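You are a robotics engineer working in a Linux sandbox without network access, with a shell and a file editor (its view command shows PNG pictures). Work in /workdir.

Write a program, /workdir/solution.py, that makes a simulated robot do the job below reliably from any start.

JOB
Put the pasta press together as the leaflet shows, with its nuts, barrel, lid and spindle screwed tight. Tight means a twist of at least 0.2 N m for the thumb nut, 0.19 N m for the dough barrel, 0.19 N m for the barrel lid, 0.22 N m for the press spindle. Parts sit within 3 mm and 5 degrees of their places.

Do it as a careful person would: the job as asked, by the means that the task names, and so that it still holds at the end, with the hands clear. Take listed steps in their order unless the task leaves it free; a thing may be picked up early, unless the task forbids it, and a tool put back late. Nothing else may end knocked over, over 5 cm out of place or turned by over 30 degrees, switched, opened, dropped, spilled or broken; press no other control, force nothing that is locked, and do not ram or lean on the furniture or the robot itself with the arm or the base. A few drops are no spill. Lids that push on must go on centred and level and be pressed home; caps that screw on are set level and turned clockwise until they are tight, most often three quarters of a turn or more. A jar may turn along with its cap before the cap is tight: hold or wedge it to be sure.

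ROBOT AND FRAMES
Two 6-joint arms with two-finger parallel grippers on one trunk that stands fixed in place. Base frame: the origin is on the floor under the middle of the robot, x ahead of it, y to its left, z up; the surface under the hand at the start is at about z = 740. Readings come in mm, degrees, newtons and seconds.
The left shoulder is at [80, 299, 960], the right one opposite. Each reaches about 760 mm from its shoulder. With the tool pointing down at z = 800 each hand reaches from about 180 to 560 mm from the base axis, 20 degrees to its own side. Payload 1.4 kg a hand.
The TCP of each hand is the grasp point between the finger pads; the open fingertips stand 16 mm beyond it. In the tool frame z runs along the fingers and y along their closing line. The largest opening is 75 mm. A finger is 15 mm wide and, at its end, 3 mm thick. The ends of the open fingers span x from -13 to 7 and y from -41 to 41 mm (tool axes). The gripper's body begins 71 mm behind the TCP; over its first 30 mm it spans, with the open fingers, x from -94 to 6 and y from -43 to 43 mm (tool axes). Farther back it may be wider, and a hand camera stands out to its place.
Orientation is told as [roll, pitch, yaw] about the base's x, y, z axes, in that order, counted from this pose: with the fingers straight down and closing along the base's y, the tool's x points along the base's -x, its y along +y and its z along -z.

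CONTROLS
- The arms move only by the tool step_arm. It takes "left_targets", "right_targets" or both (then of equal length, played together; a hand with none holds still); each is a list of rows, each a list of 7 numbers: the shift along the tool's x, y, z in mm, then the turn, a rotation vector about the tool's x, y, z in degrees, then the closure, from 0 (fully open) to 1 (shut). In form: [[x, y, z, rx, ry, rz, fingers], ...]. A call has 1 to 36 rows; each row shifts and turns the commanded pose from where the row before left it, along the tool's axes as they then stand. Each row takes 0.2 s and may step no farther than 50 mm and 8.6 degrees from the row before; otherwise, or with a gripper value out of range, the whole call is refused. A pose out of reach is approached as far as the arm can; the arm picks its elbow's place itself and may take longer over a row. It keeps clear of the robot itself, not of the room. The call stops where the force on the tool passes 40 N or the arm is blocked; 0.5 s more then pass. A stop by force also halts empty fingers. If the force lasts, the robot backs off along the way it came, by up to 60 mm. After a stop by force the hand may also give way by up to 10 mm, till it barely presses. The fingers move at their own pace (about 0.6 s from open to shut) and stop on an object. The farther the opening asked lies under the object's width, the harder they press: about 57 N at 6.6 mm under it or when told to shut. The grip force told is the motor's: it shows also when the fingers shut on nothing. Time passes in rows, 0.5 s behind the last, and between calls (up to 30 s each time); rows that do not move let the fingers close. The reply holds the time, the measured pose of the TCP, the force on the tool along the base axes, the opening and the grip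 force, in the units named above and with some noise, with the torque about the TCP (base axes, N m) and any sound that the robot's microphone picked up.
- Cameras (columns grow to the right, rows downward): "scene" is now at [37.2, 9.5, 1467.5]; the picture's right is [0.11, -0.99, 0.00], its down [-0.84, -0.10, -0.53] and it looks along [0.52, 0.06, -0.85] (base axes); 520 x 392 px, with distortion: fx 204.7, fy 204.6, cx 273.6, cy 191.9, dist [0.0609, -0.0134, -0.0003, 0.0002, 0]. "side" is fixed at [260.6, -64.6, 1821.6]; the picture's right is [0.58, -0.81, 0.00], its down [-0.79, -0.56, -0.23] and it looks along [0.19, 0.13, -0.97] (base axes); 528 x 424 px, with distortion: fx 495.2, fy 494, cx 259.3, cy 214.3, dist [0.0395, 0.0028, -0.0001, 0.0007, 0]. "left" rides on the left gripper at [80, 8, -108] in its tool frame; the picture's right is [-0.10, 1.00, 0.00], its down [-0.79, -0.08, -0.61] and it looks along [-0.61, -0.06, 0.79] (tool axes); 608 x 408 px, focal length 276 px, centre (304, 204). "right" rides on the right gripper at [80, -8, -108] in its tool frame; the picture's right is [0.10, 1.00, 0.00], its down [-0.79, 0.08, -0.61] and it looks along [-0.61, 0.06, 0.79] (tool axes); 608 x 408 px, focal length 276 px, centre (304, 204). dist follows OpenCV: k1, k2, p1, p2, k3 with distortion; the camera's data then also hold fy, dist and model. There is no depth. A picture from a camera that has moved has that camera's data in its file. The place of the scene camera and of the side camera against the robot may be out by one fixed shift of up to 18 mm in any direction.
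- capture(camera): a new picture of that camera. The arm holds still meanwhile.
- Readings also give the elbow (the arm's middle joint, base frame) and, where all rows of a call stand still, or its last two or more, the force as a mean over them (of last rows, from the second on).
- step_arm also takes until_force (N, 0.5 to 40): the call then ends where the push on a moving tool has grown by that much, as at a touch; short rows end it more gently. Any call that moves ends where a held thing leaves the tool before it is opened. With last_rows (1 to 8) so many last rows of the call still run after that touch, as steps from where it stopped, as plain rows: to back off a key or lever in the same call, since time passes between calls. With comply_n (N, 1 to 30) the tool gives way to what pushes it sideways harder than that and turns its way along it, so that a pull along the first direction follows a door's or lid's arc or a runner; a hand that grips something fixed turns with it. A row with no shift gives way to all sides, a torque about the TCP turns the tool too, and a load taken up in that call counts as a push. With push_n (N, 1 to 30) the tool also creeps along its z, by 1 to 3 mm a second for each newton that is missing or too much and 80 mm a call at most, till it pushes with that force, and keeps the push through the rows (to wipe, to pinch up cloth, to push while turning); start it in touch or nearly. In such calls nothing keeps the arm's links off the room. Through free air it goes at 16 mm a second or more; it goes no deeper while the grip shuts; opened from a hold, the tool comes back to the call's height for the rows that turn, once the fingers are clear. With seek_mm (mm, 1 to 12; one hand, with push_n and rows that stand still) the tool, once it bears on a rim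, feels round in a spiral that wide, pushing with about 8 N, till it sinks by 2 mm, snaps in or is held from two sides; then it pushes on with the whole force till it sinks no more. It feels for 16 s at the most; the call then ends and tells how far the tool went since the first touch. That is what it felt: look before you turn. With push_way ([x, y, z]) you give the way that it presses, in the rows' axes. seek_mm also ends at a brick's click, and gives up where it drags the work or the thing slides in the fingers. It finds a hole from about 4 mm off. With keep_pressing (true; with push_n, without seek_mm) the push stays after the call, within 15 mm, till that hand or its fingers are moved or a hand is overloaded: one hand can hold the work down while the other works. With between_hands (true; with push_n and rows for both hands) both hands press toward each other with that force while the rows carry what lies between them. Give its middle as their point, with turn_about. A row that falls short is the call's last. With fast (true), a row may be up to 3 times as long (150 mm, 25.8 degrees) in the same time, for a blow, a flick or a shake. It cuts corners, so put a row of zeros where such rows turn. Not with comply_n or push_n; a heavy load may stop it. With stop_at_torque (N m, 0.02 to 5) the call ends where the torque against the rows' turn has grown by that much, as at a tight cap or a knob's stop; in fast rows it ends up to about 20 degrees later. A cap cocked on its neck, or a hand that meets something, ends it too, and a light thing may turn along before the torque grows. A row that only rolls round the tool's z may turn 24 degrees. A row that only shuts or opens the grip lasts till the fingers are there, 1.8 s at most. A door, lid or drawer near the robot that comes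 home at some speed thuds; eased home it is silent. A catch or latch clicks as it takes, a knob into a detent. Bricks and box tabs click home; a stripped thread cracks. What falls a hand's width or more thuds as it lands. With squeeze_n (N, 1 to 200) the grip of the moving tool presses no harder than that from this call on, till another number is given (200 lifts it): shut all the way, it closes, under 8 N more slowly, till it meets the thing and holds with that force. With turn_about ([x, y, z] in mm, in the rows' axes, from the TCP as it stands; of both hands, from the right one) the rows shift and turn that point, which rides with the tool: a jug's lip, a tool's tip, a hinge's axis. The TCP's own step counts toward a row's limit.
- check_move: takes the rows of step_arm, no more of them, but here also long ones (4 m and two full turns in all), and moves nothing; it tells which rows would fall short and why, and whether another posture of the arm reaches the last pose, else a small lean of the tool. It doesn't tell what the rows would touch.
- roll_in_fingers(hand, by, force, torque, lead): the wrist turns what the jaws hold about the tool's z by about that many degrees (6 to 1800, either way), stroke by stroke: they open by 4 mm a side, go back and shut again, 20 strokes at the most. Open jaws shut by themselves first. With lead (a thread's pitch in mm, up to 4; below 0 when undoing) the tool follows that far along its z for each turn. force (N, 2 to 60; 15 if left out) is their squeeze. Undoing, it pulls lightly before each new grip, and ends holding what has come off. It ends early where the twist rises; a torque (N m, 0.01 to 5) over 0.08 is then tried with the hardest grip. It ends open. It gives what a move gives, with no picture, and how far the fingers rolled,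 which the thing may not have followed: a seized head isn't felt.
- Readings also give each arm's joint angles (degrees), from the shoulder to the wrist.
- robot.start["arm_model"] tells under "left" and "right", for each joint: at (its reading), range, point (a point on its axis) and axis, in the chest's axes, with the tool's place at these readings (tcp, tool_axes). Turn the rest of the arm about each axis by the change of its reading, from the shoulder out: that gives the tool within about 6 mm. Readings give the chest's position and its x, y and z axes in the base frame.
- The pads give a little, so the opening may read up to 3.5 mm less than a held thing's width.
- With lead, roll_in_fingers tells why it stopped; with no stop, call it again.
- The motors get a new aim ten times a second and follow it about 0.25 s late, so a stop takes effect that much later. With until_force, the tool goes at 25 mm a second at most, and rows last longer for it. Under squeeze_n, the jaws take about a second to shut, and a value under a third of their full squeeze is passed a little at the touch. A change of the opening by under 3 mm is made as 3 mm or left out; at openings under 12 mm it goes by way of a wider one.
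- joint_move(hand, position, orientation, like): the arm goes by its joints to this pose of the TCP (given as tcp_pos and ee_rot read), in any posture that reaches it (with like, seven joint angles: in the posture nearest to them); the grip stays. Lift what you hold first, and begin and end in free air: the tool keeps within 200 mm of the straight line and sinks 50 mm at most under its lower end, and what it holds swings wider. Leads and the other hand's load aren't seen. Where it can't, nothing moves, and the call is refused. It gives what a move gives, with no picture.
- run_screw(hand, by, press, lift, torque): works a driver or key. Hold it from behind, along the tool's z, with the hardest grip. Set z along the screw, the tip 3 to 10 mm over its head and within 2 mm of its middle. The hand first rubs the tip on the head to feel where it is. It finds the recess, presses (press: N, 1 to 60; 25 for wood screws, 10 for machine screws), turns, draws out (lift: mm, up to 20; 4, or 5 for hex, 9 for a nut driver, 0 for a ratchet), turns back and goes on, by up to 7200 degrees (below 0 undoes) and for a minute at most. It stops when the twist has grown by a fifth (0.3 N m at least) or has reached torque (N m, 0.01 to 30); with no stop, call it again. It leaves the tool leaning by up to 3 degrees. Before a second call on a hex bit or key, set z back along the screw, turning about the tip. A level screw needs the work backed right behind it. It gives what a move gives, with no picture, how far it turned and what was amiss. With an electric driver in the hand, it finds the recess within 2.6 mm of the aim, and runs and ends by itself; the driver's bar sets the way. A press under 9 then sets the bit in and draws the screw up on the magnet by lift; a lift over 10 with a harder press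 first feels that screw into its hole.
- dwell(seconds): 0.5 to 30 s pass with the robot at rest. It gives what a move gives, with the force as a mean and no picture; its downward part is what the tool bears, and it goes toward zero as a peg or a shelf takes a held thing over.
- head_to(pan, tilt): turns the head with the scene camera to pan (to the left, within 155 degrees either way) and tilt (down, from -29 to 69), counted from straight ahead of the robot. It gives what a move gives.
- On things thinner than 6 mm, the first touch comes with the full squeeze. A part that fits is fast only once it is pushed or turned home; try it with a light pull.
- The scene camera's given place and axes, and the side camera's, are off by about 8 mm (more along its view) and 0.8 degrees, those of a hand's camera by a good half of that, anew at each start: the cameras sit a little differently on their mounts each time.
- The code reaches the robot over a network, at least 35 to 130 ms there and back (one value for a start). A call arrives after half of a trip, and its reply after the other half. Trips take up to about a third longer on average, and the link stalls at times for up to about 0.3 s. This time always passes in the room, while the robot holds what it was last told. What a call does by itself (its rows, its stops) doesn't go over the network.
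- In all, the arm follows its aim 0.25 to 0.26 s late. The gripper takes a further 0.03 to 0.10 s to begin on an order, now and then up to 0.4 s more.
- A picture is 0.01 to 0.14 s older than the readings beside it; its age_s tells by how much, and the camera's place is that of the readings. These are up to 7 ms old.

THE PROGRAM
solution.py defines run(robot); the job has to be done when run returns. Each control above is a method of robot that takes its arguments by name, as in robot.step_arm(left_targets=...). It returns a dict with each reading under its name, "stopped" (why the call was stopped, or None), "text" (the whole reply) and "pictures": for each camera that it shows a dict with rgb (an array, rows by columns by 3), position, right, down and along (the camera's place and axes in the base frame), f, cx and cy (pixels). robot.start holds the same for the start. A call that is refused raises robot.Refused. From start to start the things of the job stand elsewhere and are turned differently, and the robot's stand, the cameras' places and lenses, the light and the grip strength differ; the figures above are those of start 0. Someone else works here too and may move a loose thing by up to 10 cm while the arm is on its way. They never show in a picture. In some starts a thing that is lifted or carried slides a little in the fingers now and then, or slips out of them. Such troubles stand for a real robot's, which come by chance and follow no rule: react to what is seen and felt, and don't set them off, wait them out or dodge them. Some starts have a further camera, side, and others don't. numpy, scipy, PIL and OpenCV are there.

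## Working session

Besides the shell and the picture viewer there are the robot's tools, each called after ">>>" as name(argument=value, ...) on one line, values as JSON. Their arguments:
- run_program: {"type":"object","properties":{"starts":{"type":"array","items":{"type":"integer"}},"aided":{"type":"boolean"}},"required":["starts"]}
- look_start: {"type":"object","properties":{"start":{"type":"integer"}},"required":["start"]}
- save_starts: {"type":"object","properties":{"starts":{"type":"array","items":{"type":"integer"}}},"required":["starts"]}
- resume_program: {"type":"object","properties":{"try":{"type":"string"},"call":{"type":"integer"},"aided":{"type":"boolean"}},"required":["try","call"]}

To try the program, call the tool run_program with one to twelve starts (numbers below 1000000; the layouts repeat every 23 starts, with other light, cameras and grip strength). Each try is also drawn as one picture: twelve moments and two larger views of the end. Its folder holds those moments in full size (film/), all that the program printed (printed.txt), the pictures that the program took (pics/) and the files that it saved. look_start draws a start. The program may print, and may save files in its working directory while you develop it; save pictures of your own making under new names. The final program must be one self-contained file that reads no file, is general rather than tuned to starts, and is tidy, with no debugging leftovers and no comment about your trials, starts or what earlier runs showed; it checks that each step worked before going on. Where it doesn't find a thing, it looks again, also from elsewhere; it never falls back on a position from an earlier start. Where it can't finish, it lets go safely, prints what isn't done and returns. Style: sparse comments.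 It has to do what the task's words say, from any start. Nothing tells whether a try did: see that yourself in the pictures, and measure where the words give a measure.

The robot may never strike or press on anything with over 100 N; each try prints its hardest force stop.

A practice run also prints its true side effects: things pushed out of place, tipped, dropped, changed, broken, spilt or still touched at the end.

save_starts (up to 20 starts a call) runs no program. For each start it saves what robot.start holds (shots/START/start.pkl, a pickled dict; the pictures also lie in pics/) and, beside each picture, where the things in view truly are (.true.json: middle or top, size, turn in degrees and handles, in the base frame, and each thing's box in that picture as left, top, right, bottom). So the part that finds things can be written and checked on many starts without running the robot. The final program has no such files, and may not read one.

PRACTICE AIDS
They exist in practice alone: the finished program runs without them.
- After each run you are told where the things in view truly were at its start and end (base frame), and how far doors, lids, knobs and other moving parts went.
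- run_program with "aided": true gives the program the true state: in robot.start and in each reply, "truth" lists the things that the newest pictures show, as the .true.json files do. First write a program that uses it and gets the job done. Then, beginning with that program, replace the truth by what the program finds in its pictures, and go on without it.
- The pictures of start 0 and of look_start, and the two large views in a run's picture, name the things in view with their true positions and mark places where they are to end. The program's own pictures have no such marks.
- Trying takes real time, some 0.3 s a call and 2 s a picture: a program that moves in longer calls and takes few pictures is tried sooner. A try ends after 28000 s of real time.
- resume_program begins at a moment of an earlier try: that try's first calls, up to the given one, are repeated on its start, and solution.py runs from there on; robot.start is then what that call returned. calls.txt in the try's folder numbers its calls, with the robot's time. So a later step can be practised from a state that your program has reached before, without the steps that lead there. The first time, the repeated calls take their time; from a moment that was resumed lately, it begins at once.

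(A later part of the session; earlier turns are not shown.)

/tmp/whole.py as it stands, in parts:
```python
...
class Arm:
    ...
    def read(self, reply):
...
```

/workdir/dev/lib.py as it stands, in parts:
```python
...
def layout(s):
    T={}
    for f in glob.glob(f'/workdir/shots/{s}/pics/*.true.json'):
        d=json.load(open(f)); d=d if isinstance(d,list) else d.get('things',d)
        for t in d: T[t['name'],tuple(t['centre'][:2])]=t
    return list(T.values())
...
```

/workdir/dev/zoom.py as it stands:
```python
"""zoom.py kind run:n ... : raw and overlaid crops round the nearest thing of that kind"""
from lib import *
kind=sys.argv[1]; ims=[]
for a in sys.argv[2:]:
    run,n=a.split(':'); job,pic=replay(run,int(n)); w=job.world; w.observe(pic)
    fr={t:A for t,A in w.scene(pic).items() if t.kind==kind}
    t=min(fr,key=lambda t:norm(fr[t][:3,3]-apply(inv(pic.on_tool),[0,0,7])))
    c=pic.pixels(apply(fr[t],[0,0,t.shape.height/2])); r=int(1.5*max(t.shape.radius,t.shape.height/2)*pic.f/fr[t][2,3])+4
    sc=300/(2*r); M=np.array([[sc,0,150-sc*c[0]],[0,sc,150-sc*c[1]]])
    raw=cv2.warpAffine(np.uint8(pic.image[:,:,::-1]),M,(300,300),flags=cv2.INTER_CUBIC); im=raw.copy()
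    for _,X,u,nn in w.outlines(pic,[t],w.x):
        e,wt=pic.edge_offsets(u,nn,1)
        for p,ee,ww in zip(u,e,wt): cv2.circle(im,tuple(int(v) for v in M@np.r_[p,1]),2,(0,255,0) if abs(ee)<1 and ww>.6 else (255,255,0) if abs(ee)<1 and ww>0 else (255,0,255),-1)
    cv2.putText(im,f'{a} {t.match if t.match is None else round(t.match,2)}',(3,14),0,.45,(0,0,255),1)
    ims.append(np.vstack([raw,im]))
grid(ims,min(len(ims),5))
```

```bash
cd /workdir/dev; awk '{n=substr($2,2)+0} n>=571 && n<=592' /workdir/runs/034_start10/out.txt | cut -c1-170; echo; awk '{n=substr($2,2)+0} n>=745 && n<=770' /workdir/runs/034_start10/out.txt | cut -c1-190
```

```text
925s #572 look nut:0.74 holder:0.65
926s #574 look nut:0.71
926s #574 settle [-1.02  2.1   1.4   0.09 -0.11  0.52]
928s #575 settle [ 0.11  2.65 -1.01  0.06  0.02  0.22]
929s #576 settle [ 2.84  0.22  5.    0.04 -0.57 -0.  ]
930s #577 settle [-3.51 -1.13 -0.75 -0.24  0.68  0.02]
931s #578 settle [ 2.29  0.31  1.11 -0.01 -0.56 -0.08]
932s #580 look nut:0.68
932s #580 settle [-2.35  0.16 -5.39 -0.16  0.8   0.15]
934s #581 settle [-1.65  0.77 -3.73 -0.08  0.56  0.25]
935s #582 settle [-2.48 -0.37 -3.28 -0.23  0.71  0.34]
936s #583 settle [-1.31 -1.16 -1.95 -0.15  0.48  0.2 ]
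937s #584 settle [-1.08  0.02 -1.64  0.06  0.41  0.25]
938s #585 settle [ 1.74  0.59  0.01  0.07 -0.19  0.24]
939s #586 settle [-3.28 -0.47 -3.39 -0.09  0.69  0.45]
940s #587 take nut pinch at [-3.67  2.84  3.04] lean [-0.94 -0.62 -0.19]
942s #588 gap 24.8 55.2
944s #590 look nut*:0.79
944s #590 held 0.79 [-2.84  0.36 17.25] [-0.54  1.   -0.01] 24.8 truth (354,-6 z82-96 yaw58 tilt0) (524,-178 z33-47 yaw99 tilt0)
946s #591 STOPPED step_arm stopped in row 8 (right hand): the held thing left the tool; the commanded pose is now the measured one
946s #591 SOUND heard: thud
946s #591 send stopped [] [ 0.4 -0.8  0.4] [ 0.02 -0.02 -0.02]
947s #592 SETBACK the right arm was stopped: stopped in row 8 (right hand): the held thing left the tool; the commanded pose is now the measured one

1222s #745 look base:0.93 dish:0.85 leg:0.79 leg:0.69 plate:0.82 nut:0.84 nut:0.85 nut:0.85
1222s #745    seen 5.59 truth (240,-14 z82-96 yaw-163 tilt0) (354,-6 z82-96 yaw58 tilt0) (290,89 z89-103 yaw-43 tilt0)
1222s #745 settle [-0.14  2.26  2.4   0.49 -0.51  0.99]
1225s #746 STOPPED step_arm stopped in row 5 (right hand): the torque grew by the amount asked; the commanded pose is now the measured one
1225s #746 send stopped [] [1.9 6.5 2.7] [ 0.69 -0.43 -0.14]
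1226s #747 stroke [ 0.78 -0.74 16.21] -88.13 [ 0.03 -0.11  0.18 -0.28  0.    0.33] [ 0.46 -0.26  0.12] 25.5
1227s #748 tighten 3 [ 0.03  1.4  -1.45  1.32  0.04  1.37] [ 0.24 -0.05  0.14] 25.5
1228s #749 tighten 5 [-0.    1.24 -1.2   1.15 -0.12  1.02] [ 0.43 -0.27  0.12] 25.5
1229s #750 tighten 7 [ 0.02  1.48 -1.61  0.28 -0.99  1.32] [-0.06  0.01  0.13] 25.5
1234s #751 stroke [-0.64  1.46 16.33] 96.23 [-0.38 -2.    0.68 -0.63  0.72  1.87] [ 0.03 -0.3   0.17] 25.5
1238s #752 back 1 4.88 [ 0.4  -0.58 -0.19] -99.0
1238s #752 settle [-0.36  0.6   0.18  0.33 -0.36  1.1 ]
1240s #753 STOPPED step_arm stopped in row 6 (right hand): the torque grew by the amount asked; the commanded pose is now the measured one
1240s #753 send stopped [] [2.2 8.1 2.6] [ 0.47 -0.32 -0.1 ]
1241s #754 stroke [ 0.42 -0.67 18.06] -87.27 [ 0.02  0.11 -0.21 -0.13  0.07  1.52] [-0.01 -0.04  0.1 ] 25.9
1242s #755 tighten 3 [-0.15  1.36 -1.39  1.29 -0.93  1.36] [-0.02 -0.07  0.08] 25.9
1243s #756 tighten 5 [ 0.13  1.29 -1.21  1.08  0.82  1.22] [0.4  0.02 0.13] 25.9
1244s #757 tighten 7 [-0.22  1.4  -1.46  0.19 -1.1   1.16] [0.01 0.03 0.11] 25.9
1250s #758 stroke [-0.19  0.98 18.28] 96.5 [-0.35 -1.67  0.73 -0.92  0.61  1.6 ] [-0.01 -0.23  0.11] 25.9
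1254s #759 back 2 4.16 [ 0.21 -0.71 -1.18] -98.68
1254s #759 settle [-0.17  0.73  1.18  0.41 -0.38  1.4 ]
1256s #760 STOPPED step_arm stopped in row 6 (right hand): the torque grew by the amount asked; the commanded pose is now the measured one
1256s #760 send stopped [] [2.6 8.6 3.6] [ 0.44 -0.27 -0.1 ]
1257s #761 stroke [ 0.64 -0.72 16.65] -87.19 [ 0.05  0.1  -0.18 -0.03  0.08  0.86] [ 0.33 -0.22  0.13] 25.5
1258s #762 tighten 3 [-0.21  1.62 -1.89  1.61 -0.95  1.92] [-0.33  0.09  0.12] 25.5
1259s #763 tighten 5 [ 0.1   1.6  -1.84  1.69  0.78  1.41] [-0.04  0.19  0.14] 25.5
1260s #764 tighten 7 [-0.29  1.49 -1.67  1.51 -1.07  1.11] [ 0.19 -0.08  0.16] 25.5
1262s #765 STOPPED step_arm stopped in row 3 (right hand): the torque grew by the amount asked; the commanded pose is now the measured one
1262s #765 send stopped [] [3.9 9.2 3.7] [ 0.34 -0.22 -0.12]
1262s #766 stroke [ 0.81 -1.12 16.36] -75.38 [ 0.02 -0.04  0.05 -0.21  0.04  0.62] [ 0.39 -0.26  0.06] 25.5
1264s #767 tighten 3 [-0.17  1.64 -1.82  1.6  -0.9   1.96] [-0.11  0.01  0.13] 25.5
1264s #768 tighten 5 [ 0.13  1.37 -1.31  1.25  0.76  1.24] [0.34 0.1  0.14] 25.5
1266s #769 tighten 7 [-0.23  1.33 -1.24  1.14 -1.05  1.18] [ 0.23 -0.22  0.09] 25.5
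1267s #770 STOPPED step_arm stopped in row 4 (right hand): the torque grew by the amount asked; the commanded pose is now the measured one
1267s #770 send stopped [] [ 4.7 10.9  3.4] [-0.24  0.02 -0.07]
```

```bash
cd /workdir/dev; grep -v "settle\|stroke\|tighten\|STOPPED\|send stopped\|back " /workdir/runs/034_start10/out.txt | awk '{n=substr($2,2)+0} n>=898 && n<=1100' | grep -v " look " | cut -c1-200 | head -60
```

```text
1476s #898 held 0.83 [-0.99 -0.19 25.85] [ 1.2  -0.89 -0.14] 42.2 truth (294,20 z102-121 yaw144 tilt1)
1478s #901 held 0.85 [-1.15 -0.15 25.99] [ 1.32 -1.05 -0.16] 42.2 truth (295,23 z97-117 yaw145 tilt1)
1480s #902 peck die (0, 0) [ 1.24 -1.11  3.52] [ 0.42  1.97 -3.2 ] lean 1.04 [-0.13  1.64 -0.81  0.27  0.01 -0.01]
1482s #903 then [ 0.48  0.54 -5.37]
1486s #906 CHECKPOINT inserted
1486s #907 CHECK die 0.62 [ 1.52  0.53 80.97] 2.18 truth (295,23 z76-113 yaw146 tilt24) (295,23 z0-95 yaw124 tilt0)
1486s #907 FITTED die 0.62 [-0.08  0.3  82.  ] truth (295,23 z76-113 yaw146 tilt24) (295,23 z0-95 yaw124 tilt0)
1486s #907 CHECKPOINT die
1486s #907 INSERT barrel 0 0.68 left Grip(yaw=-82.57811560234876, tilt=0, hold=Hold(pinch=58, width=57.6, opening=75, wall=0, short=0)) Grip(yaw=22.408957799864027, tilt=0, hold=Hold(pinch=58, width=5
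1499s #917 take barrel pinch at [0.13 0.19 6.02] lean [-0.36  0.03  0.24]
1501s #918 gap 57.4 54.8
1502s #920 held 0.86 [-0.27  0.12 63.87] [0.17 0.07 0.  ] 57.4 truth (530,409 z29-106 yaw-106 tilt1)
1510s #922 held 0.9 [-0.1   0.53 63.79] [0.04 0.35 0.03] 57.4 truth (298,21 z113-190 yaw-2 tilt0)
1512s #924 held 0.95 [ 0.11  0.79 63.8 ] [-0.17  0.49  0.04] 57.4 truth (299,21 z99-178 yaw-2 tilt1)
1515s #928 held 0.92 [ 0.26  0.94 63.81] [-0.31  0.6   0.05] 57.4 truth (298,21 z97-175 yaw-3 tilt0)
1518s #929 peck barrel (0, 0) [ 1.86 -1.49  4.42] [-2.52 -0.13 -5.13] lean 1.94 [ 0.03  0.96 -0.92  0.32  0.22  0.03]
1523s #935 held 0.88 [ 0.12  1.17 63.36] [-0.28 -0.27  0.1 ] 57.4 truth (295,23 z86-163 yaw-13 tilt0)
1523s #935 then [-2.79  0.75 -6.3 ]
1523s #935 CHECKPOINT inserted
1526s #937    seen 2.29 truth (295,23 z86-163 yaw-14 tilt0)
1549s #958 CHECK barrel 0.9 [-0.14  0.45 85.09] 0.33 truth (297,24 z86-163 yaw-84 tilt0) (297,24 z0-95 yaw122 tilt0)
1549s #958 SETBACK the barrel does not sit right
1555s #962 CHECKPOINT inserted
1583s #986 CHECK barrel 0.93 [ 0.23  0.3  85.07] 0.11 truth (298,24 z86-163 yaw-106 tilt0) (298,25 z0-95 yaw121 tilt0)
1583s #986 SETBACK the barrel does not sit right
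1590s #990 CHECKPOINT inserted
1614s #1008 CHECK barrel 0.89 [-0.15 -0.36 83.84] 0.45 truth (302,25 z86-163 yaw-112 tilt0) (302,25 z0-95 yaw117 tilt0)
1614s #1008 FITTED barrel 0.89 [-0.04  0.31 82.  ] truth (302,25 z86-163 yaw-112 tilt0) (302,25 z0-95 yaw117 tilt0)
1614s #1008 CHECKPOINT barrel
1614s #1008 INSERT piston 0 1.77 left Grip(yaw=-4.031890712379489, tilt=10, hold=Hold(pinch=37, width=14, opening=36, wall=0, short=0)) Grip(yaw=-49.30607826297661, tilt=10, hold=Hold(pinch=37, width=
1624s #1015 take piston pinch at [-1.74  0.41  5.67] lean [-0.35 -0.07  0.49]
1626s #1016 gap 12.6 55.0
1627s #1018 held 0.75 [ 4.2   0.28 42.57] [ 0.96 -0.46 -0.16] 12.6 truth (473,268 z33-75 yaw129 tilt0)
1631s #1020 held 0.91 [ 4.39  0.28 42.59] [ 0.43 -0.36 -0.14] 12.6 truth (291,21 z177-220 yaw83 tilt1)
1633s #1022 held 0.92 [ 4.48  0.26 42.58] [ 0.26 -0.14 -0.1 ] 12.6 truth (299,24 z166-209 yaw83 tilt1)
1634s #1024 held 0.91 [ 4.27  0.26 42.6 ] [ 0.36 -0.54 -0.12] 12.6 truth (300,26 z163-205 yaw83 tilt1)
1637s #1025 peck piston (0, 0) [-0.52 -0.41  2.65] [-0.58 -1.26 -0.39] lean 0.39 [ 0.11  2.13 -0.34  0.28 -0.02  0.01]
1638s #1026 then [ 0.59 -0.95 -7.76]
1640s #1027 slide [  1.34  -0.95 -27.98] [ 0.3  -1.75  0.97 -1.27  1.25 -1.05]
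1641s #1028 slide [  1.55  -1.11 -37.96] [ 0.32  1.14  0.37 -0.65  1.29 -1.04]
1645s #1031 CHECKPOINT inserted
1645s #1032 CHECK piston 0.58 [ -1.07   0.34 106.08] 2.91 truth (301,25 z107-154 yaw84 tilt5) (302,25 z0-95 yaw117 tilt0)
1645s #1032 SETBACK the piston does not sit right
1652s #1037 ASIDE lid 2.2 left Grip(yaw=-0.25483458613602006, tilt=30, hold=Hold(pinch=13, width=58, opening=75, wall=0, short=0)) Grip(yaw=-0.6740368979845053, tilt=30, hold=Hold(pinch=13, width=58, 
1675s #1054 take lid pinch at [-1.72  0.83  6.79] lean [0.58 0.83 0.21]
1677s #1055 gap 57.0 54.6
1679s #1057 held 0.79 [ 5.29 -0.05 18.13] [-0.37 -0.3   0.23] 57.0 truth (672,296 z33-55 yaw-128 tilt0)
1683s #1059 held 0.85 [ 5.26 -0.04 18.14] [-0.34 -0.4   0.2 ] 57.0 truth (487,295 z25-47 yaw-129 tilt0)
1688s #1063 set down [484.2  295.31 742.97] 0.43
1692s #1067 ASIDE lid 0.02 left Grip(yaw=-0.6658886135398725, tilt=10, hold=Hold(pinch=13, width=58, opening=75, wall=0, short=0)) Grip(yaw=-0.6740368979845053, tilt=10, hold=Hold(pinch=13, width=58, 
1700s #1074 take lid pinch at [-1.81 -0.12  7.37] lean [ 0.35 -0.08 -0.09]
1702s #1075 gap 56.6 54.6
1704s #1077 held 0.81 [ 0.29 -0.12 20.44] [ 0.13 -0.39 -0.02] 56.6 truth (484,294 z36-58 yaw-129 tilt0)
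1705s #1079 held 0.82 [ 0.19 -0.14 20.56] [ 0.11 -0.54 -0.02] 56.6 truth (485,293 z27-49 yaw-128 tilt0)
1708s #1081 set down [483.14 295.42 740.78] 0.36
1712s #1085 ASIDE lid 0.02 left Grip(yaw=-0.6146369740621133, tilt=10, hold=Hold(pinch=13, width=58, opening=75, wall=0, short=0)) Grip(yaw=-0.6740368979845053, tilt=10, hold=Hold(pinch=13, width=58, 
1719s #1092 take lid pinch at [-1.74 -0.12  7.07] lean [0.23 0.2  0.09]
1721s #1093 gap 56.6 54.6
1722s #1095 held 0.8 [ 0.38 -0.1  20.11] [-0.01 -0.36  0.  ] 56.6 truth (482,293 z36-58 yaw-128 tilt0)
1724s #1097 held 0.85 [ 0.33 -0.1  20.21] [ 0.1  -0.54 -0.01] 56.6 truth (482,293 z24-47 yaw-128 tilt1)
```

```bash
cd /workdir/dev; python zoom.py die 034_start10:901 034_start10:907 034_start10:922 034_start10:924; awk '{n=substr($2,2)+0} n>=896 && n<=907' /workdir/runs/034_start10/out.txt | cut -c1-170; grep -h "CHECK die\|peck die\|then" /workdir/runs/034_start*/out.txt | grep -A2 "peck die" | grep -v "^--" | cut -c1-150
```

```text
1474s #896 look base:0.96 dish:0.82 leg:0.80 leg:0.66 plate:0.79 nut:0.82 nut:0.76 die*:0.87
1474s #896 held 0.87 [-0.97 -0.2  25.77] [ 1.1  -0.82 -0.13] 42.2 truth (294,20 z114-133 yaw144 tilt1)
1476s #898 look base:0.86 dish:0.86 leg:0.83 leg:0.68 plate:0.77 nut:0.83 nut:0.86 nut:0.91 die*:0.83
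1476s #898 held 0.83 [-0.99 -0.19 25.85] [ 1.2  -0.89 -0.14] 42.2 truth (294,20 z102-121 yaw144 tilt1)
1476s #898 settle [ 1.76  1.57 -3.03  0.04 -0.46  0.2 ]
1477s #899 settle [-1.77 -0.85  4.01 -1.28 -0.55 -0.18]
1478s #900 settle [-0.1   0.42  1.68 -0.76 -0.77 -0.38]
1478s #901 look base:0.87 dish:0.83 leg:0.83 leg:0.70 plate:0.70 nut:0.83 nut:0.88 nut:0.84 die*:0.85
1478s #901 held 0.85 [-1.15 -0.15 25.99] [ 1.32 -1.05 -0.16] 42.2 truth (295,23 z97-117 yaw145 tilt1)
1478s #901 settle [-0.45  0.16  1.48 -0.55 -0.64 -0.38]
1480s #902 peck die (0, 0) [ 1.24 -1.11  3.52] [ 0.42  1.97 -3.2 ] lean 1.04 [-0.13  1.64 -0.81  0.27  0.01 -0.01]
1482s #903 then [ 0.48  0.54 -5.37]
1486s #906 CHECKPOINT inserted
1486s #907 look base:0.92 dish:0.90 leg:0.78 leg:0.72 plate:0.85 nut:0.82 nut:0.84 nut:0.96 die:0.62 holder:0.96
1486s #907 CHECK die 0.62 [ 1.52  0.53 80.97] 2.18 truth (295,23 z76-113 yaw146 tilt24) (295,23 z0-95 yaw124 tilt0)
1486s #907 FITTED die 0.62 [-0.08  0.3  82.  ] truth (295,23 z76-113 yaw146 tilt24) (295,23 z0-95 yaw124 tilt0)
1486s #907 CHECKPOINT die
1486s #907 INSERT barrel 0 0.68 left Grip(yaw=-82.57811560234876, tilt=0, hold=Hold(pinch=58, width=57.6, opening=75, wall=0, short=0)) Grip(yaw=22.408957799864027, tilt=
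1637s #1203 peck die (0, 0) [ 0.67 -1.08  3.1 ] [-0.63  1.17 -3.3 ] lean 1.12 [-0.06  1.55 -0.41  0.33 -0.02  0.06]
1639s #1204 then [ -0.72   1.41 -11.24]
1643s #1208 CHECK die 0.79 [ 0.43  1.09 81.68] 1.09 truth (280,9 z82-100 yaw-25 tilt0) (281,8 z0-95 yaw51 tilt0)
1480s #902 peck die (0, 0) [ 1.24 -1.11  3.52] [ 0.42  1.97 -3.2 ] lean 1.04 [-0.13  1.64 -0.81  0.27  0.01 -0.01]
1482s #903 then [ 0.48  0.54 -5.37]
1486s #907 CHECK die 0.62 [ 1.52  0.53 80.97] 2.18 truth (295,23 z76-113 yaw146 tilt24) (295,23 z0-95 yaw124 tilt0)
1144s #756 peck die (0, 0) [ 1.67 -2.    4.77] [-0.    0.9  -3.42] lean 1.02 [-0.01  1.6  -0.31  0.37  0.03 -0.  ]
1146s #757 then [  0.57   0.76 -10.94]
1150s #761 CHECK die 0.87 [ 0.69  0.45 81.68] 1.33 truth (288,31 z82-100 yaw-113 tilt0) (289,31 z0-95 yaw-130 tilt0)
1232s #755 peck die (0, 0) [ 0.76 -1.77  3.61] [-0.19  0.17 -3.38] lean 0.67 [-0.01  1.5  -0.51  0.4   0.02  0.09]
1234s #756 then [ -0.15   0.36 -11.56]
1238s #760 CHECK die 0.83 [-0.04  0.31 81.63] 0.78 truth (293,-27 z82-100 yaw-166 tilt0) (294,-28 z0-95 yaw-51 tilt0)
1074s #650 peck die (0, 0) [1.71 1.91 5.7 ] [-0.64 -0.6  -3.39] lean 1.53 [ 0.    1.52 -0.46  0.33  0.03  0.01]
1076s #651 then [ -0.92  -0.29 -11.43]
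1080s #655 CHECK die 0.89 [-0.65 -0.02 80.98] 1.59 truth (295,-38 z82-100 yaw20 tilt0) (296,-37 z0-95 yaw52 tilt0)
1235s #842 peck die (0, 0) [ 1.52 -0.71  5.46] [-0.38  1.71 -3.77] lean 1.05 [ 0.01  1.66 -0.41  0.48  0.01  0.02]
1237s #843 then [  0.25   0.02 -11.88]
1241s #847 CHECK die 0.86 [ 0.29 -0.32 81.61] 1.74 truth (287,-14 z82-100 yaw-151 tilt0) (286,-14 z0-95 yaw-70 tilt0)
1186s #717 peck die (0, 0) [-0.1  -0.52  2.85] [-1.71  0.38 -2.26] lean 0.79 [ 0.06  1.71 -0.56  0.39 -0.05  0.07]
1187s #718 then [ -0.82  -0.21 -10.42]
1191s #722 CHECK die 0.9 [-0.35  0.11 81.6 ] 1.3 truth (300,-32 z82-100 yaw-149 tilt0) (300,-32 z0-95 yaw119 tilt0)
1131s #678 peck die (0, 0) [-0.1  -1.43  3.69] [-2.21  0.75 -3.07] lean 0.74 [ 0.06  1.59 -0.61  0.26 -0.02 -0.03]
1133s #679 then [ -1.46   0.1  -11.36]
1137s #683 CHECK die 0.89 [-1.02  1.1  81.95] 1.89 truth (297,-29 z82-100 yaw7 tilt0) (298,-30 z0-95 yaw151 tilt0)
1137s #704 peck die (0, 0) [ 0.5  -1.    3.91] [-1.73  0.94 -2.96] lean 1.01 [ 0.04  1.58 -0.75  0.33 -0.01  0.03]
1139s #705 then [ -0.66  -0.2  -11.45]
1142s #709 CHECK die 0.87 [ 1.11  0.52 82.73] 1.04 truth (296,-34 z82-100 yaw-82 tilt0) (297,-35 z0-95 yaw-139 tilt0)
1099s #647 peck die (0, 0) [ 0.45 -1.21  4.68] [-0.46  1.37 -3.07] lean 0.46 [-0.05  1.65 -0.73  0.42 -0.11 -0.03]
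1101s #648 then [  0.13   0.43 -11.3 ]
1105s #652 CHECK die 0.81 [-0.54  0.34 81.58] 0.22 truth (293,-22 z82-100 yaw-5 tilt0) (294,-22 z0-95 yaw-56 tilt0)
1240s #811 peck die (0, 0) [ 0.3  -1.27  3.57] [-1.61  0.35 -3.04] lean 0.64 [ 0.07  1.56 -0.43  0.35  0.03  0.07]
1242s #812 then [ -1.34  -0.05 -11.34]
1246s #816 CHECK die 0.91 [-0.    0.94 81.76] 1.31 truth (303,18 z82-100 yaw140 tilt0) (303,18 z0-95 yaw18 tilt0)
```

View /tmp/a.png

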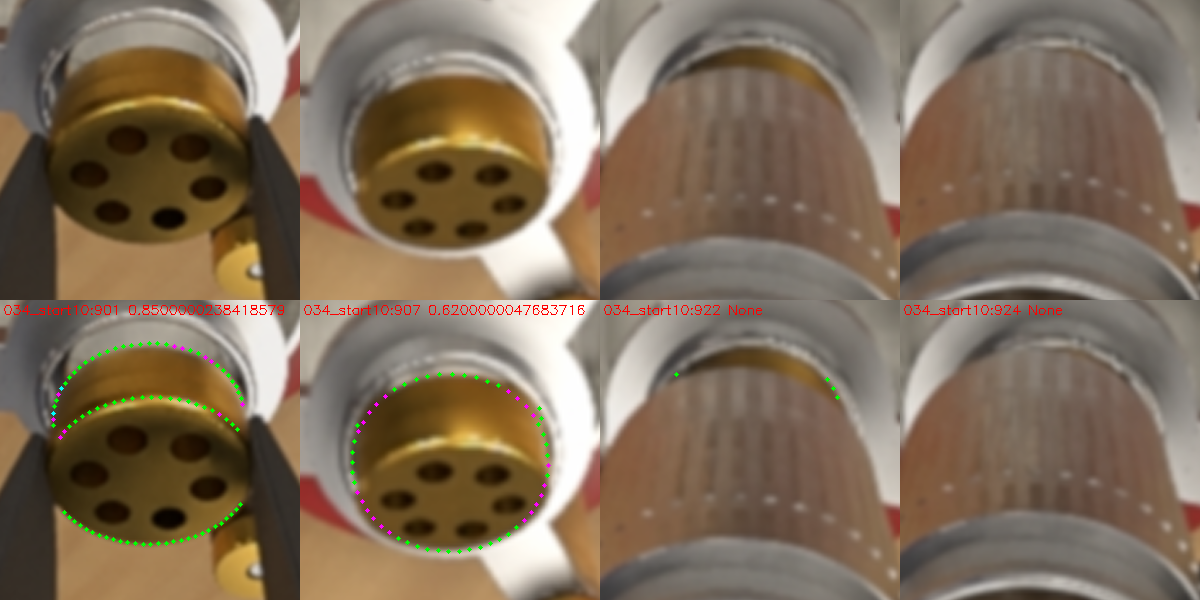

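```bash
cd /workdir/dev; cat > pecks.py <<'EOF'
import re,glob,sys,collections,numpy as np
S=collections.defaultdict(list); C=collections.defaultdict(list); H=collections.defaultdict(list)
vec=lambda l:[np.array(x.split(),float) for x in re.findall(r'\[([-\d. e]+)\]',l)]
for d in sorted(glob.glob(f'/workdir/runs/{sys.argv[1]}*')):
    L=open(d+'/out.txt').read().splitlines(); s=d.split('start')[-1]
    for i,l in enumerate(L):
        if ' peck ' in l:
            k=l.split()[3]; v=vec(l); t=next((x for x in L[i+1:i+60] if ' then ' in x or ' peck ' in x or 'SETBACK' in x or 'CHECK' in x),'')
            th=vec(t)[0][2] if ' then ' in t else None
            again='(0, 0)' not in l or any(' peck ' in x for x in L[max(j for j in range(i) if 'INSERT' in L[j]):i])
            S[k].append(f"{'*'*again}{s}:{v[-2][2]:.1f}/{th if th is None else round(th,1)}")
        if ' CHECK ' in l:
            k=l.split()[3]; v=vec(l)[0]; C[k].append(f"{l.split()[4]}/{v[2]:.1f}/{float(l.split(']')[1].split()[0]):.1f}")
        if ' held ' in l and l.split()[3]!='None': H[re.findall(r'(\w+)\*:',L[i-1]+' x*:')[0]].append(float(l.split()[3]))
for k in S: print(k,' '.join(S[k]))
print()
for k in C: print(k,' '.join(C[k]))
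for k in H: print(k,np.percentile(H[k],[0,5,50]).round(2),end='; ')
EOF
python pecks.py 034; grep -c "SLID" /workdir/runs/034_start*/out.txt | tr '\n' ' '
```

```text
/workdir/runs/034_start0/out.txt:0 /workdir/runs/034_start10/out.txt:0 /workdir/runs/034_start12/out.txt:0 /workdir/runs/034_start15/out.txt:2 /workdir/runs/034_start19/out.txt:0 /workdir/runs/034_start2/out.txt:1 /workdir/runs/034_start21/out.txt:0 /workdir/runs/034_start22/out.txt:0 /workdir/runs/034_start3/out.txt:0 /workdir/runs/034_start5/out.txt:0 /workdir/runs/034_start7/out.txt:1 /workdir/runs/034_start8/out.txt:0 Traceback (most recent call last):
  File "/workdir/dev/pecks.py", line 14, in <module>
    if ' held ' in l and l.split()[3]!='None': H[re.findall(r'(\w+)\*:',L[i-1]+' x*:')[0]].append(float(l.split()[3]))
                                                                                                  ~~~~~^^^^^^^^^^^^^^
ValueError: could not convert string to float: 'step_arm'
```

```bash
cd /workdir/dev; sed -i "s/if ' held ' in l and l.split()\[3\]!='None'/if l.split()[2:3]==['held'] and l.split()[3]!='None'/" pecks.py; python pecks.py 034; grep -h -B3 -A1 "SLID" /workdir/runs/034_start*/out.txt | cut -c1-200
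```

```text
dish 0:-3.5/None 10:-2.1/None 12:-2.5/None 15:-2.7/None 19:-1.6/None 2:-2.5/None 21:-3.1/None 22:-2.3/None 3:-2.4/None 5:-3.6/None 7:-3.2/None
leg 0:-8.1/-8.1 0:-3.1/-12.6 0:-7.1/-7.1 10:-4.6/-11.6 10:-4.6/-13.7 10:-5.1/-5.1 12:-7.4/-7.4 12:-3.9/-11.7 12:-2.8/-9.3 15:-5.8/-5.8 15:-4.5/-13.4 15:-0.8/-6.2 19:-5.5/-5.5 19:-3.9/-12.2 19:-6.9/-6.9 2:-2.5/-10.2 2:-5.5/-5.5 2:-4.4/-10.9 21:-3.2/-12.2 21:-3.4/-11.4 21:-2.7/-11.0 22:-5.7/-5.7 22:-4.4/-14.4 22:-2.6/-10.3 3:-5.3/-5.3 3:-4.5/-13.6 3:-5.0/-5.0 5:-4.0/-14.1 5:-4.5/-12.6 5:-6.0/-6.0 7:-6.1/-6.1 7:-2.0/-9.4 7:-1.8/-9.7
plate 0:-6.3/-6.3 10:-5.1/-5.1 12:-5.2/-5.2 15:-5.7/-5.6 19:-5.7/-5.7 2:-2.9/-11.7 21:-4.2/-12.3 22:-6.1/-6.1 3:-5.3/-5.3 5:-6.3/-6.3 7:-7.9/-7.9
nut 0:-2.8/-8.1 0:-3.0/-8.2 0:-3.3/-7.7 10:-2.2/-8.8 10:-3.6/-8.4 10:-3.6/-8.6 12:-2.7/-8.3 12:-2.7/-7.7 12:-3.8/-8.0 15:-3.2/-8.3 15:-3.5/-7.9 15:-3.6/-7.8 19:-6.7/-8.0 19:-4.0/-8.6 19:-2.1/-8.5 2:-3.0/-8.1 2:-7.6/-8.4 2:-3.0/-8.2 21:-2.6/-9.0 21:-2.4/-8.4 21:-6.0/-7.4 22:-3.5/-8.4 22:-2.9/-8.9 22:-3.0/-8.2 3:-2.1/-8.2 3:-3.4/-8.0 3:-3.0/-8.0 5:-3.6/-8.2 5:-2.3/-8.3 5:-3.3/-8.3 7:-2.8/-7.6 7:-7.7/-8.9 7:-3.0/-8.1
die 0:-3.3/-11.2 10:-3.2/-5.4 12:-3.4/-10.9 15:-3.4/-11.6 19:-3.4/-11.4 2:-3.8/-11.9 21:-2.3/-10.4 22:-3.1/-11.4 3:-3.0/-11.4 5:-3.1/-11.3 7:-3.0/-11.3
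barrel 0:-1.8/-7.9 10:-5.1/-6.3 12:-6.3/-8.0 15:-5.5/-8.0 19:-1.1/-7.8 2:-4.9/-7.4 21:-5.2/-8.7 22:-5.4/-7.6 3:-3.6/-8.2 5:-5.8/-7.8 7:-5.7/-8.0
piston 0:-2.9/-10.8 10:-0.4/-7.8 12:-5.1/-5.1 15:-3.2/-13.3 19:-3.1/-11.2 2:-3.9/-14.4 21:-2.9/-11.1 22:-2.3/-11.4 3:-3.3/-12.9 5:-5.4/-5.4 7:-2.5/-11.6
lid 0:-3.8/-7.1 12:-6.5/-7.8 15:-4.5/-6.5 19:-5.8/-7.0 2:-2.5/-7.3 21:-5.4/-7.8 22:-6.2/-7.2 3:-4.6/-7.5 5:-6.3/-7.4 7:-4.0/-7.5
spindle 0:-3.3/-13.6 12:-7.1/-7.1 15:-2.8/-12.6 19:-3.5/-13.0 2:-4.5/-13.1 2:0.7/0.6 *2:0.6/0.4 *2:0.8/0.5 *2:0.9/0.7 *2:0.5/0.2 *2:0.1/-0.1 *2:1.2/0.8 *2:0.9/0.6 2:-2.7/-14.3 21:-3.6/-10.8 22:-6.1/-6.1 3:-3.0/-12.3 7:-5.2/-5.2

dish 0.94/13.4/0.3 0.94/13.8/0.3 0.98/14.4/0.3 0.94/14.7/0.6 0.86/13.5/0.2 0.96/13.6/0.2 0.95/14.3/0.5 0.96/13.8/0.4 0.95/14.5/0.4 0.99/14.4/0.3 0.87/13.8/0.5
leg 0.76/14.1/0.7 0.84/13.8/0.6 0.87/13.6/0.8 0.6/13.1/0.7 0.84/14.3/0.3 0.85/13.7/0.9 0.85/13.3/0.4 0.79/13.4/0.1 0.81/13.9/1.1 0.93/12.9/0.2 0.79/13.5/1.0 0.89/14.0/0.9 0.96/13.2/0.3 0.95/13.0/0.2 0.92/13.6/0.9 0.9/13.0/0.3 0.86/13.6/0.5 0.83/13.5/0.4 0.9/14.2/0.5 0.86/13.1/0.5 0.7/14.3/1.5 0.92/13.4/0.4 0.88/12.5/0.3 0.95/13.3/0.3 0.89/15.2/0.6 0.89/14.0/0.8 0.93/14.3/0.5 0.67/13.4/0.5 0.9/12.3/0.3 0.81/14.4/0.4 0.92/13.9/0.2 0.93/13.0/0.3 0.91/13.5/0.5
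plate 0.92/73.9/0.3 0.94/73.1/0.2 0.94/73.7/0.1 0.89/74.0/0.3 0.97/73.3/0.3 0.91/73.4/0.6 0.97/73.8/0.1 0.91/73.5/0.5 0.89/74.3/0.3 0.96/73.7/0.4 0.91/74.0/0.6
nut 0.82/81.3/1.2 0.87/81.1/1.0 0.8/82.2/1.5 0.94/81.4/1.2 0.94/81.5/0.5 0.78/80.3/0.4 0.85/81.2/0.9 0.88/81.5/0.7 0.92/80.9/0.9 0.82/83.1/1.0 0.71/82.5/1.7 0.9/81.4/0.2 0.88/81.2/0.8 0.93/80.8/0.3 0.91/81.8/0.3 0.92/81.2/0.4 0.8/82.4/1.0 0.9/81.2/0.9 0.89/81.6/0.8 0.95/81.5/1.3 0.9/81.4/1.0 0.92/81.1/1.2 0.93/81.8/0.6 0.85/81.0/0.3 0.89/82.2/1.4 0.83/82.4/0.9 0.9/81.7/0.4 0.94/80.7/0.5 0.84/81.5/0.5 0.92/81.3/0.5 0.94/81.6/0.4 0.92/81.1/1.1 0.84/81.9/0.6
die 0.79/81.7/1.1 0.62/81.0/2.2 0.87/81.7/1.3 0.83/81.6/0.8 0.89/81.0/1.6 0.86/81.6/1.7 0.9/81.6/1.3 0.89/82.0/1.9 0.87/82.7/1.0 0.81/81.6/0.2 0.91/81.8/1.3
barrel 0.87/81.2/0.6 0.9/85.1/0.3 0.93/85.1/0.1 0.89/83.8/0.5 0.96/80.8/0.9 0.96/81.7/0.6 0.94/80.8/0.7 0.96/81.1/0.9 0.9/80.9/0.9 0.98/81.3/1.0 0.96/81.2/0.7 0.88/81.1/0.8 0.93/81.3/0.7
piston 0.95/99.5/1.3 0.58/106.1/2.9 1.0/100.2/1.0 0.99/101.8/1.0 0.9/100.8/0.7 0.93/101.8/0.7 0.91/100.6/1.2 None/100.0/0.0 1.0/100.9/0.6 None/100.0/0.1 0.95/101.6/1.4
lid 0.82/148.6/0.5 0.77/148.3/1.5 0.71/148.0/0.5 0.89/148.0/0.3 0.82/147.9/0.4 0.82/148.4/1.1 0.87/148.1/0.5 0.82/148.5/0.8 0.83/148.4/0.8 0.79/148.2/0.8
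spindle 0.62/142.0/0.9 0.51/143.5/0.4 0.64/142.5/0.6 0.65/141.8/0.8 0.6/141.6/0.9 0.59/142.6/0.6 0.61/142.5/0.5 0.58/143.1/0.8 0.62/141.4/0.3
nut [0.72 0.77 0.86]; leg [0.67 0.74 0.86]; dish [0.81 0.91 0.98]; plate [0.79 0.84 0.9 ]; die [0.8  0.82 0.89]; barrel [0.73 0.75 0.87]; piston [0.75 0.78 0.89]; lid [0.6  0.71 0.81]; spindle [0.63 0.68 0.84]; x [0.61 0.64 0.89]; 1487s #935 tighten 7 [-0.31  0.95 -1.47 -1.31 -0.99  1.02] [-0.2  -0.09  0.08] 56.3
1490s #936 stroke [ 1.67  0.1  16.53] 93.96 [-0.45 -1.35  1.02 -1.51 -1.43  1.83] [-0.53  0.05  0.07] 56.3
1490s #937 look base:0.84 dish:0.85 leg:0.66 leg:0.55 plate:0.83 nut:0.73 nut:0.77 lid*:0.54
1490s #937 SLID? 0.54
1490s #937 SLID? 0.59
1490s #937 held 0.61 [-0.39 -0.2  19.59] [ 2.59  1.15 -0.33] 56.3 truth (294,-28 z152-174 yaw-78 tilt0)
--
272s #184 look dish*:1.00 leg:1.00 leg:0.94 leg:1.00 plate:0.94 nut:0.93 holder:0.84
272s #184 held 1.0 [ 3.47 41.65 36.06] [-0.31 -0.18 -0.02] 3.9 truth (329,-457 z35-62 yaw-9 tilt0)
277s #186 look base:0.76 dish*:0.37 die:0.87 piston:0.87 lid:0.92
277s #186 SLID? 0.37
277s #186 held 0.96 [ 6.57 41.62 36.32] [-0.3   3.84  0.12] 3.7 truth (286,-17 z32-68 yaw72 tilt4)
--
371s #251 take leg pinch at [ 3.38 -0.31 10.02] lean [0.45 0.02 0.41]
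372s #252 gap 20.0 54.9
374s #254 look leg*:0.35
374s #254 SLID? 0.35
374s #254 held 0.89 [41.77 -0.66 50.4 ] [ 0.14  0.93 -1.03] 20.0 truth (368,3 z14-74 yaw115 tilt0) (259,-31 z14-74 yaw44 tilt0) (696,-205 z30-90 yaw152 tilt1)
```

```bash
cd /workdir/dev; for s in 0 12 22; do grep "spindle" /workdir/runs/034_start$s/out.txt | grep " look " | tail -12 | awk '{printf "%s ", $2; for(i=1;i<=NF;i++) if ($i ~ /spindle/) printf "%s | ", $i}'; echo; done; grep -h "spindle" /workdir/shots/0/pics/*.true.json | head -3 | cut -c1-600; python - <<'EOF'
from lib import *
for t in layout(0):
    if 'spindle' in t['name']: print(t)
EOF
```

```text
#1393 spindle:0.81 | #1396 spindle*:0.91 | #1398 spindle*:0.93 | #1400 spindle*:0.92 | #1405 spindle*:0.94 | #1413 spindle:0.82 | #1415 spindle:0.74 | #1420 spindle:0.79 | #1441 spindle:0.70 | #1459 spindle:0.69 | #1477 spindle:0.71 | #1487 spindle:0.62 | 
#954 spindle:0.84 | #957 spindle*:0.93 | #959 spindle*:0.90 | #961 spindle*:0.84 | #967 spindle*:0.88 | #976 spindle:0.78 | #978 spindle:0.74 | #980 spindle:0.86 | #997 spindle:0.68 | #1015 spindle:0.72 | #1042 spindle:0.71 | #1062 spindle:0.51 | 
#863 spindle:0.83 | #867 spindle*:0.92 | #869 spindle*:0.90 | #871 spindle*:0.87 | #875 spindle*:0.89 | #883 spindle:0.87 | #885 spindle:0.91 | #887 spindle:0.84 | #901 spindle:0.88 | #915 spindle:0.87 | #939 spindle:0.53 | #951 spindle:0.61 | 
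{"time_s": 0.0, "things": [{"name": "pasta press base", "centre": [519.0, 35.0, 787.0], "size": [164.0, 164.0, 95.0], "yaw": 95.0, "tilt": 0, "foot_top_z": [740.0, 835.0], "box": [117, 177, 215, 279]}, {"name": "pasta dish", "centre": [489.0, 215.0, 753.0], "size": [100.0, 100.0, 26.0], "yaw": -42.0, "tilt": 0, "foot_top_z": [740.0, 766.0], "box": [239, 167, 302, 223]}, {"name": "three-armed plate", "centre": [621.0, -182.0, 749.0], "size": [139.0, 125.0, 18.0], "yaw": -90.0, "tilt": 0, "foot_top_z": [740.0, 758.0], "box": [38, 239, 114, 283]}, {"name": "wooden leg", "centre": [403.0, -51.0, 7
{"time_s": 0.0, "things": [{"name": "pasta press base", "centre": [519.0, 35.0, 787.0], "size": [164.0, 164.0, 95.0], "yaw": 95.0, "tilt": 0, "foot_top_z": [740.0, 835.0], "box": [510, 180, 608, 282]}, {"name": "pasta dish", "centre": [489.0, 215.0, 753.0], "size": [100.0, 100.0, 26.0], "yaw": -42.0, "tilt": 0, "foot_top_z": [740.0, 766.0]}, {"name": "three-armed plate", "centre": [621.0, -182.0, 749.0], "size": [139.0, 125.0, 18.0], "yaw": -90.0, "tilt": 0, "foot_top_z": [740.0, 758.0], "box": [439, 232, 466, 247]}, {"name": "wooden leg", "centre": [403.0, -51.0, 770.0], "size": [22.0, 21.0, 
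{"time_s": 0.0, "things": [{"name": "pasta press base", "centre": [519.0, 35.0, 787.0], "size": [164.0, 164.0, 95.0], "yaw": 95.0, "tilt": 0, "foot_top_z": [740.0, 835.0], "box": [258, 162, 298, 201]}, {"name": "pasta dish", "centre": [489.0, 215.0, 753.0], "size": [100.0, 100.0, 26.0], "yaw": -42.0, "tilt": 0, "foot_top_z": [740.0, 766.0], "box": [222, 173, 247, 195]}, {"name": "three-armed plate", "centre": [621.0, -182.0, 749.0], "size": [139.0, 125.0, 18.0], "yaw": -90.0, "tilt": 0, "foot_top_z": [740.0, 758.0], "box": [314, 159, 348, 184]}, {"name": "wooden leg", "centre": [403.0, -51.0, 
{'name': 'press spindle', 'centre': [410.0, -117.0, 767.0], 'size': [66.0, 27.0, 55.0], 'yaw': -87.0, 'tilt': 0, 'foot_top_z': [740.0, 795.0], 'box': [0, 171, 47, 203]}
{'name': 'spindle holder', 'centre': [525.0, -315.0, 755.0], 'size': [56.0, 56.0, 30.0], 'yaw': -90.0, 'tilt': 0, 'foot_top_z': [740.0, 770.0], 'box': [0, 232, 11, 255]}
```

```bash
cd /workdir/dev; sed -i 's/{t.match if t.match is None else round(t.match,2)}/{t.match or 0:.2f}/' zoom.py; grep "spindle" /workdir/runs/034_start22/out.txt | grep " look " | tail -16 | head -4 | cut -c1-100;  python zoom.py spindle 034_start22:863 034_start22:869 034_start22:883 034_start22:951 034_start12:1062
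```

```text
1276s #769 look base:0.84 dish:0.92 leg:0.81 leg:0.82 plate:0.94 nut:0.96 nut:0.88 barrel:0.91 pisto
1278s #772 look base:0.85 dish:0.94 leg:0.88 leg:0.86 plate:0.92 nut:0.96 nut:0.85 barrel:0.92 pisto
1403s #857 look spindle:0.88 holder:0.91
1405s #859 look spindle:0.89 holder:0.80
```

View /tmp/a.png

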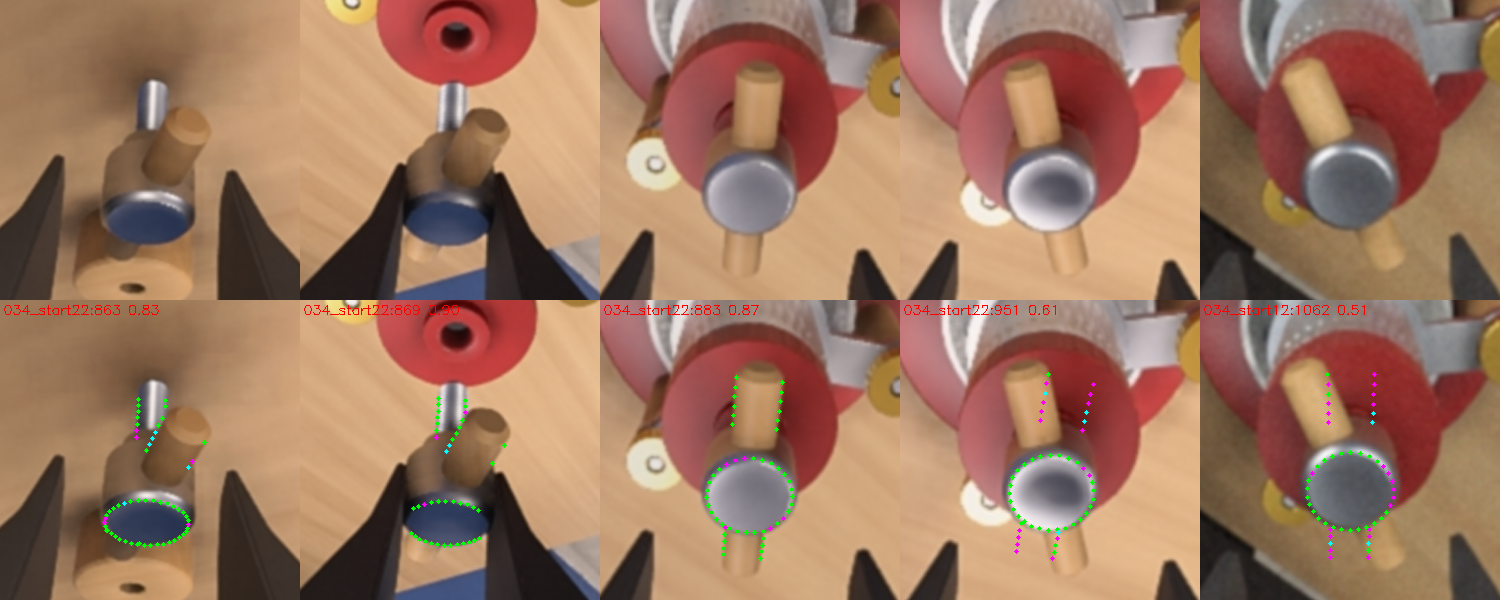

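```bash
cd /workdir/dev; grep -v "settle\|stroke\|tighten\|STOPPED\|send stopped\|back " /workdir/runs/034_start5/out.txt | awk '{n=substr($2,2)+0} n>=864 && n<=925' | cut -c1-200 | head -30; echo; grep -v "settle\|stroke\|tighten\|STOPPED\|send stopped\|back " /workdir/runs/034_start2/out.txt | awk '{n=substr($2,2)+0} n>=1055 && n<=1130' | sed 's/base:.*barrel/../' | cut -c1-180 | head -36
```

```text
1414s #866 look base:0.91 dish:0.93 leg:0.76 leg:0.71 plate:0.81 nut:0.84 nut:0.92 barrel:0.96 lid:0.83 holder:0.99
1414s #866 CHECK lid 0.83 [ -0.57  -0.32 148.37] 0.79 truth (294,-22 z149-171 yaw-177 tilt0) (294,-22 z0-95 yaw-56 tilt0)
1414s #866 FITTED lid 0.83 [ -0.39  -0.19 149.  ] truth (294,-22 z149-171 yaw-177 tilt0) (294,-22 z0-95 yaw-56 tilt0)
1414s #866 CHECKPOINT lid
1414s #866 INSERT spindle 0 0.63 right Grip(yaw=-59.788579926469914, tilt=20, hold=Hold(pinch=48, width=26, opening=48, wall=0, short=0)) Grip(yaw=49.93830233785875, tilt=20, hold=Hold(pinch=48, width
1427s #870 look spindle:0.00 holder:0.87
1427s #870 SETBACK the spindle is not where it was
1433s #875 look base:1.00 holder:0.98
1439s #877 look base:0.91 dish:0.80 leg:0.95 leg:1.00 plate:0.89 nut:0.90 holder:0.99
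1439s #877 picked out [('spindle', array([ 399.67, -305.73]))]
1439s #877 INSERT spindle 0 0.18 right Grip(yaw=-24.966559694983502, tilt=20, hold=Hold(pinch=48, width=26, opening=48, wall=0, short=0)) Grip(yaw=49.97602120804851, tilt=20, hold=Hold(pinch=48, width
1445s #879 look spindle:0.28 holder:0.91
1445s #879 SETBACK the spindle is not where it was
1451s #884 look base:0.84 dish:0.84 leg:0.74 plate:0.90 nut:0.92 lid:0.90 holder:0.95
1457s #886 look base:0.90 dish:0.75 leg:1.00 nut:0.93
1457s #886 picked out [('spindle', False)]
1464s #888 look base:0.89 nut:0.95 holder:0.94
1464s #888 picked out [('spindle', False)]
1474s #891 look base:1.00 holder:0.98
1474s #891 picked out [('spindle', False)]
1482s #895 look 
1486s #897 look base:0.98 dish:0.88 leg:0.96 plate:0.98 nut:0.82
1491s #899 look 
1493s #901 look 
1495s #903 look 
1499s #905 look 
1502s #907 look base:0.83 dish:0.95 leg:0.86 plate:0.95 nut:0.90 barrel:1.00 lid:0.98
1505s #909 look base:0.85 dish:0.94 leg:0.75 leg:1.00 plate:0.93 nut:0.95 nut:0.89 barrel:1.00 lid:0.96
1508s #911 look base:0.84 dish:0.92 leg:0.70 leg:0.96 plate:0.88 nut:1.00 nut:0.78 barrel:1.00 lid:0.99
1513s #913 look 

1550s #1055 peck spindle (0, 0) [1.01 0.11 7.15] [ 0.03 -1.03 -4.5 ] lean 1.55 [ 0.05  0.95 -0.89 -1.06  0.15  0.04]
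1552s #1056 then [ -0.6   -1.67 -13.07]
1553s #1057 slide [  0.6   -0.41 -17.32] [ 0.34 -1.41  0.45 -2.79  0.99  0.7 ]
1556s #1060 CHECKPOINT inserted
1560s #1062 look ..:0.92 lid:0.86 spindle:0.67
1561s #1064 look ..:0.96 lid:0.88 spindle:0.57
1562s #1066 look ..:1.00 lid:0.84 spindle:0.44
1562s #1066 SETBACK the spindle is not where it was
1569s #1071 look ..:1.00 lid:0.89 spindle:0.65
1569s #1071 CHECKPOINT inserted
1571s #1073 look ..:0.88 lid:0.86 spindle:0.59
1572s #1075 look ..:0.92 lid:0.85 spindle:0.47
1572s #1075 SETBACK the spindle is not where it was
1579s #1080 look ..:0.88 lid:0.88 spindle:0.65
1579s #1080 CHECKPOINT inserted
1582s #1082 look ..:0.92 lid:0.84 spindle:0.60
1583s #1084 look ..:0.93 lid:0.85 spindle:0.55
1586s #1087 look ..:0.91 lid:0.82 spindle:0.47
1586s #1087 SETBACK the spindle is not where it was
1592s #1092 look ..:0.96 lid:0.87 spindle:0.62
1592s #1092 CHECKPOINT inserted
1595s #1094 look ..:0.96 lid:0.87 spindle:0.61
1596s #1096 look ..:0.85 lid:0.82 spindle:0.51
1598s #1098 look ..:1.00 lid:0.80 spindle:0.49
1598s #1098 SETBACK the spindle is not where it was
1604s #1103 look ..:1.00 lid:0.89 spindle:0.61
1604s #1103 INSERT spindle 0 0.2 right Grip(yaw=27.39349089127547, tilt=20, hold=Hold(pinch=48, width=26, opening=48, wall=0, short=0)) Grip(yaw=51.30706228873593, tilt=20, hold=Ho
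1608s #1105 look ..:1.00 lid:0.88 spindle:0.70
1609s #1107 look ..:1.00 lid:0.85 spindle:0.62
1613s #1111 look ..:1.00 lid:0.81 spindle:0.60
1616s #1114 take spindle pinch at [ 1.26 -1.67  6.5 ] lean [-1.74 -3.21  0.67]
1618s #1115 gap 25.8 52.8
1619s #1117 look ..:0.26 lid:0.41 spindle*:0.71
1619s #1117 held 0.71 [15.95  0.92 53.26] [ 0.27  1.25 -1.91] 25.8 truth (283,-17 z154-211 yaw-115 tilt1)
1622s #1119 look ..:0.22 lid:0.12 spindle*:0.75
1622s #1119 held 0.75 [15.87  1.06 53.26] [-0.35  0.51 -2.24] 25.8 truth (287,-13 z187-247 yaw-90 tilt4)
```

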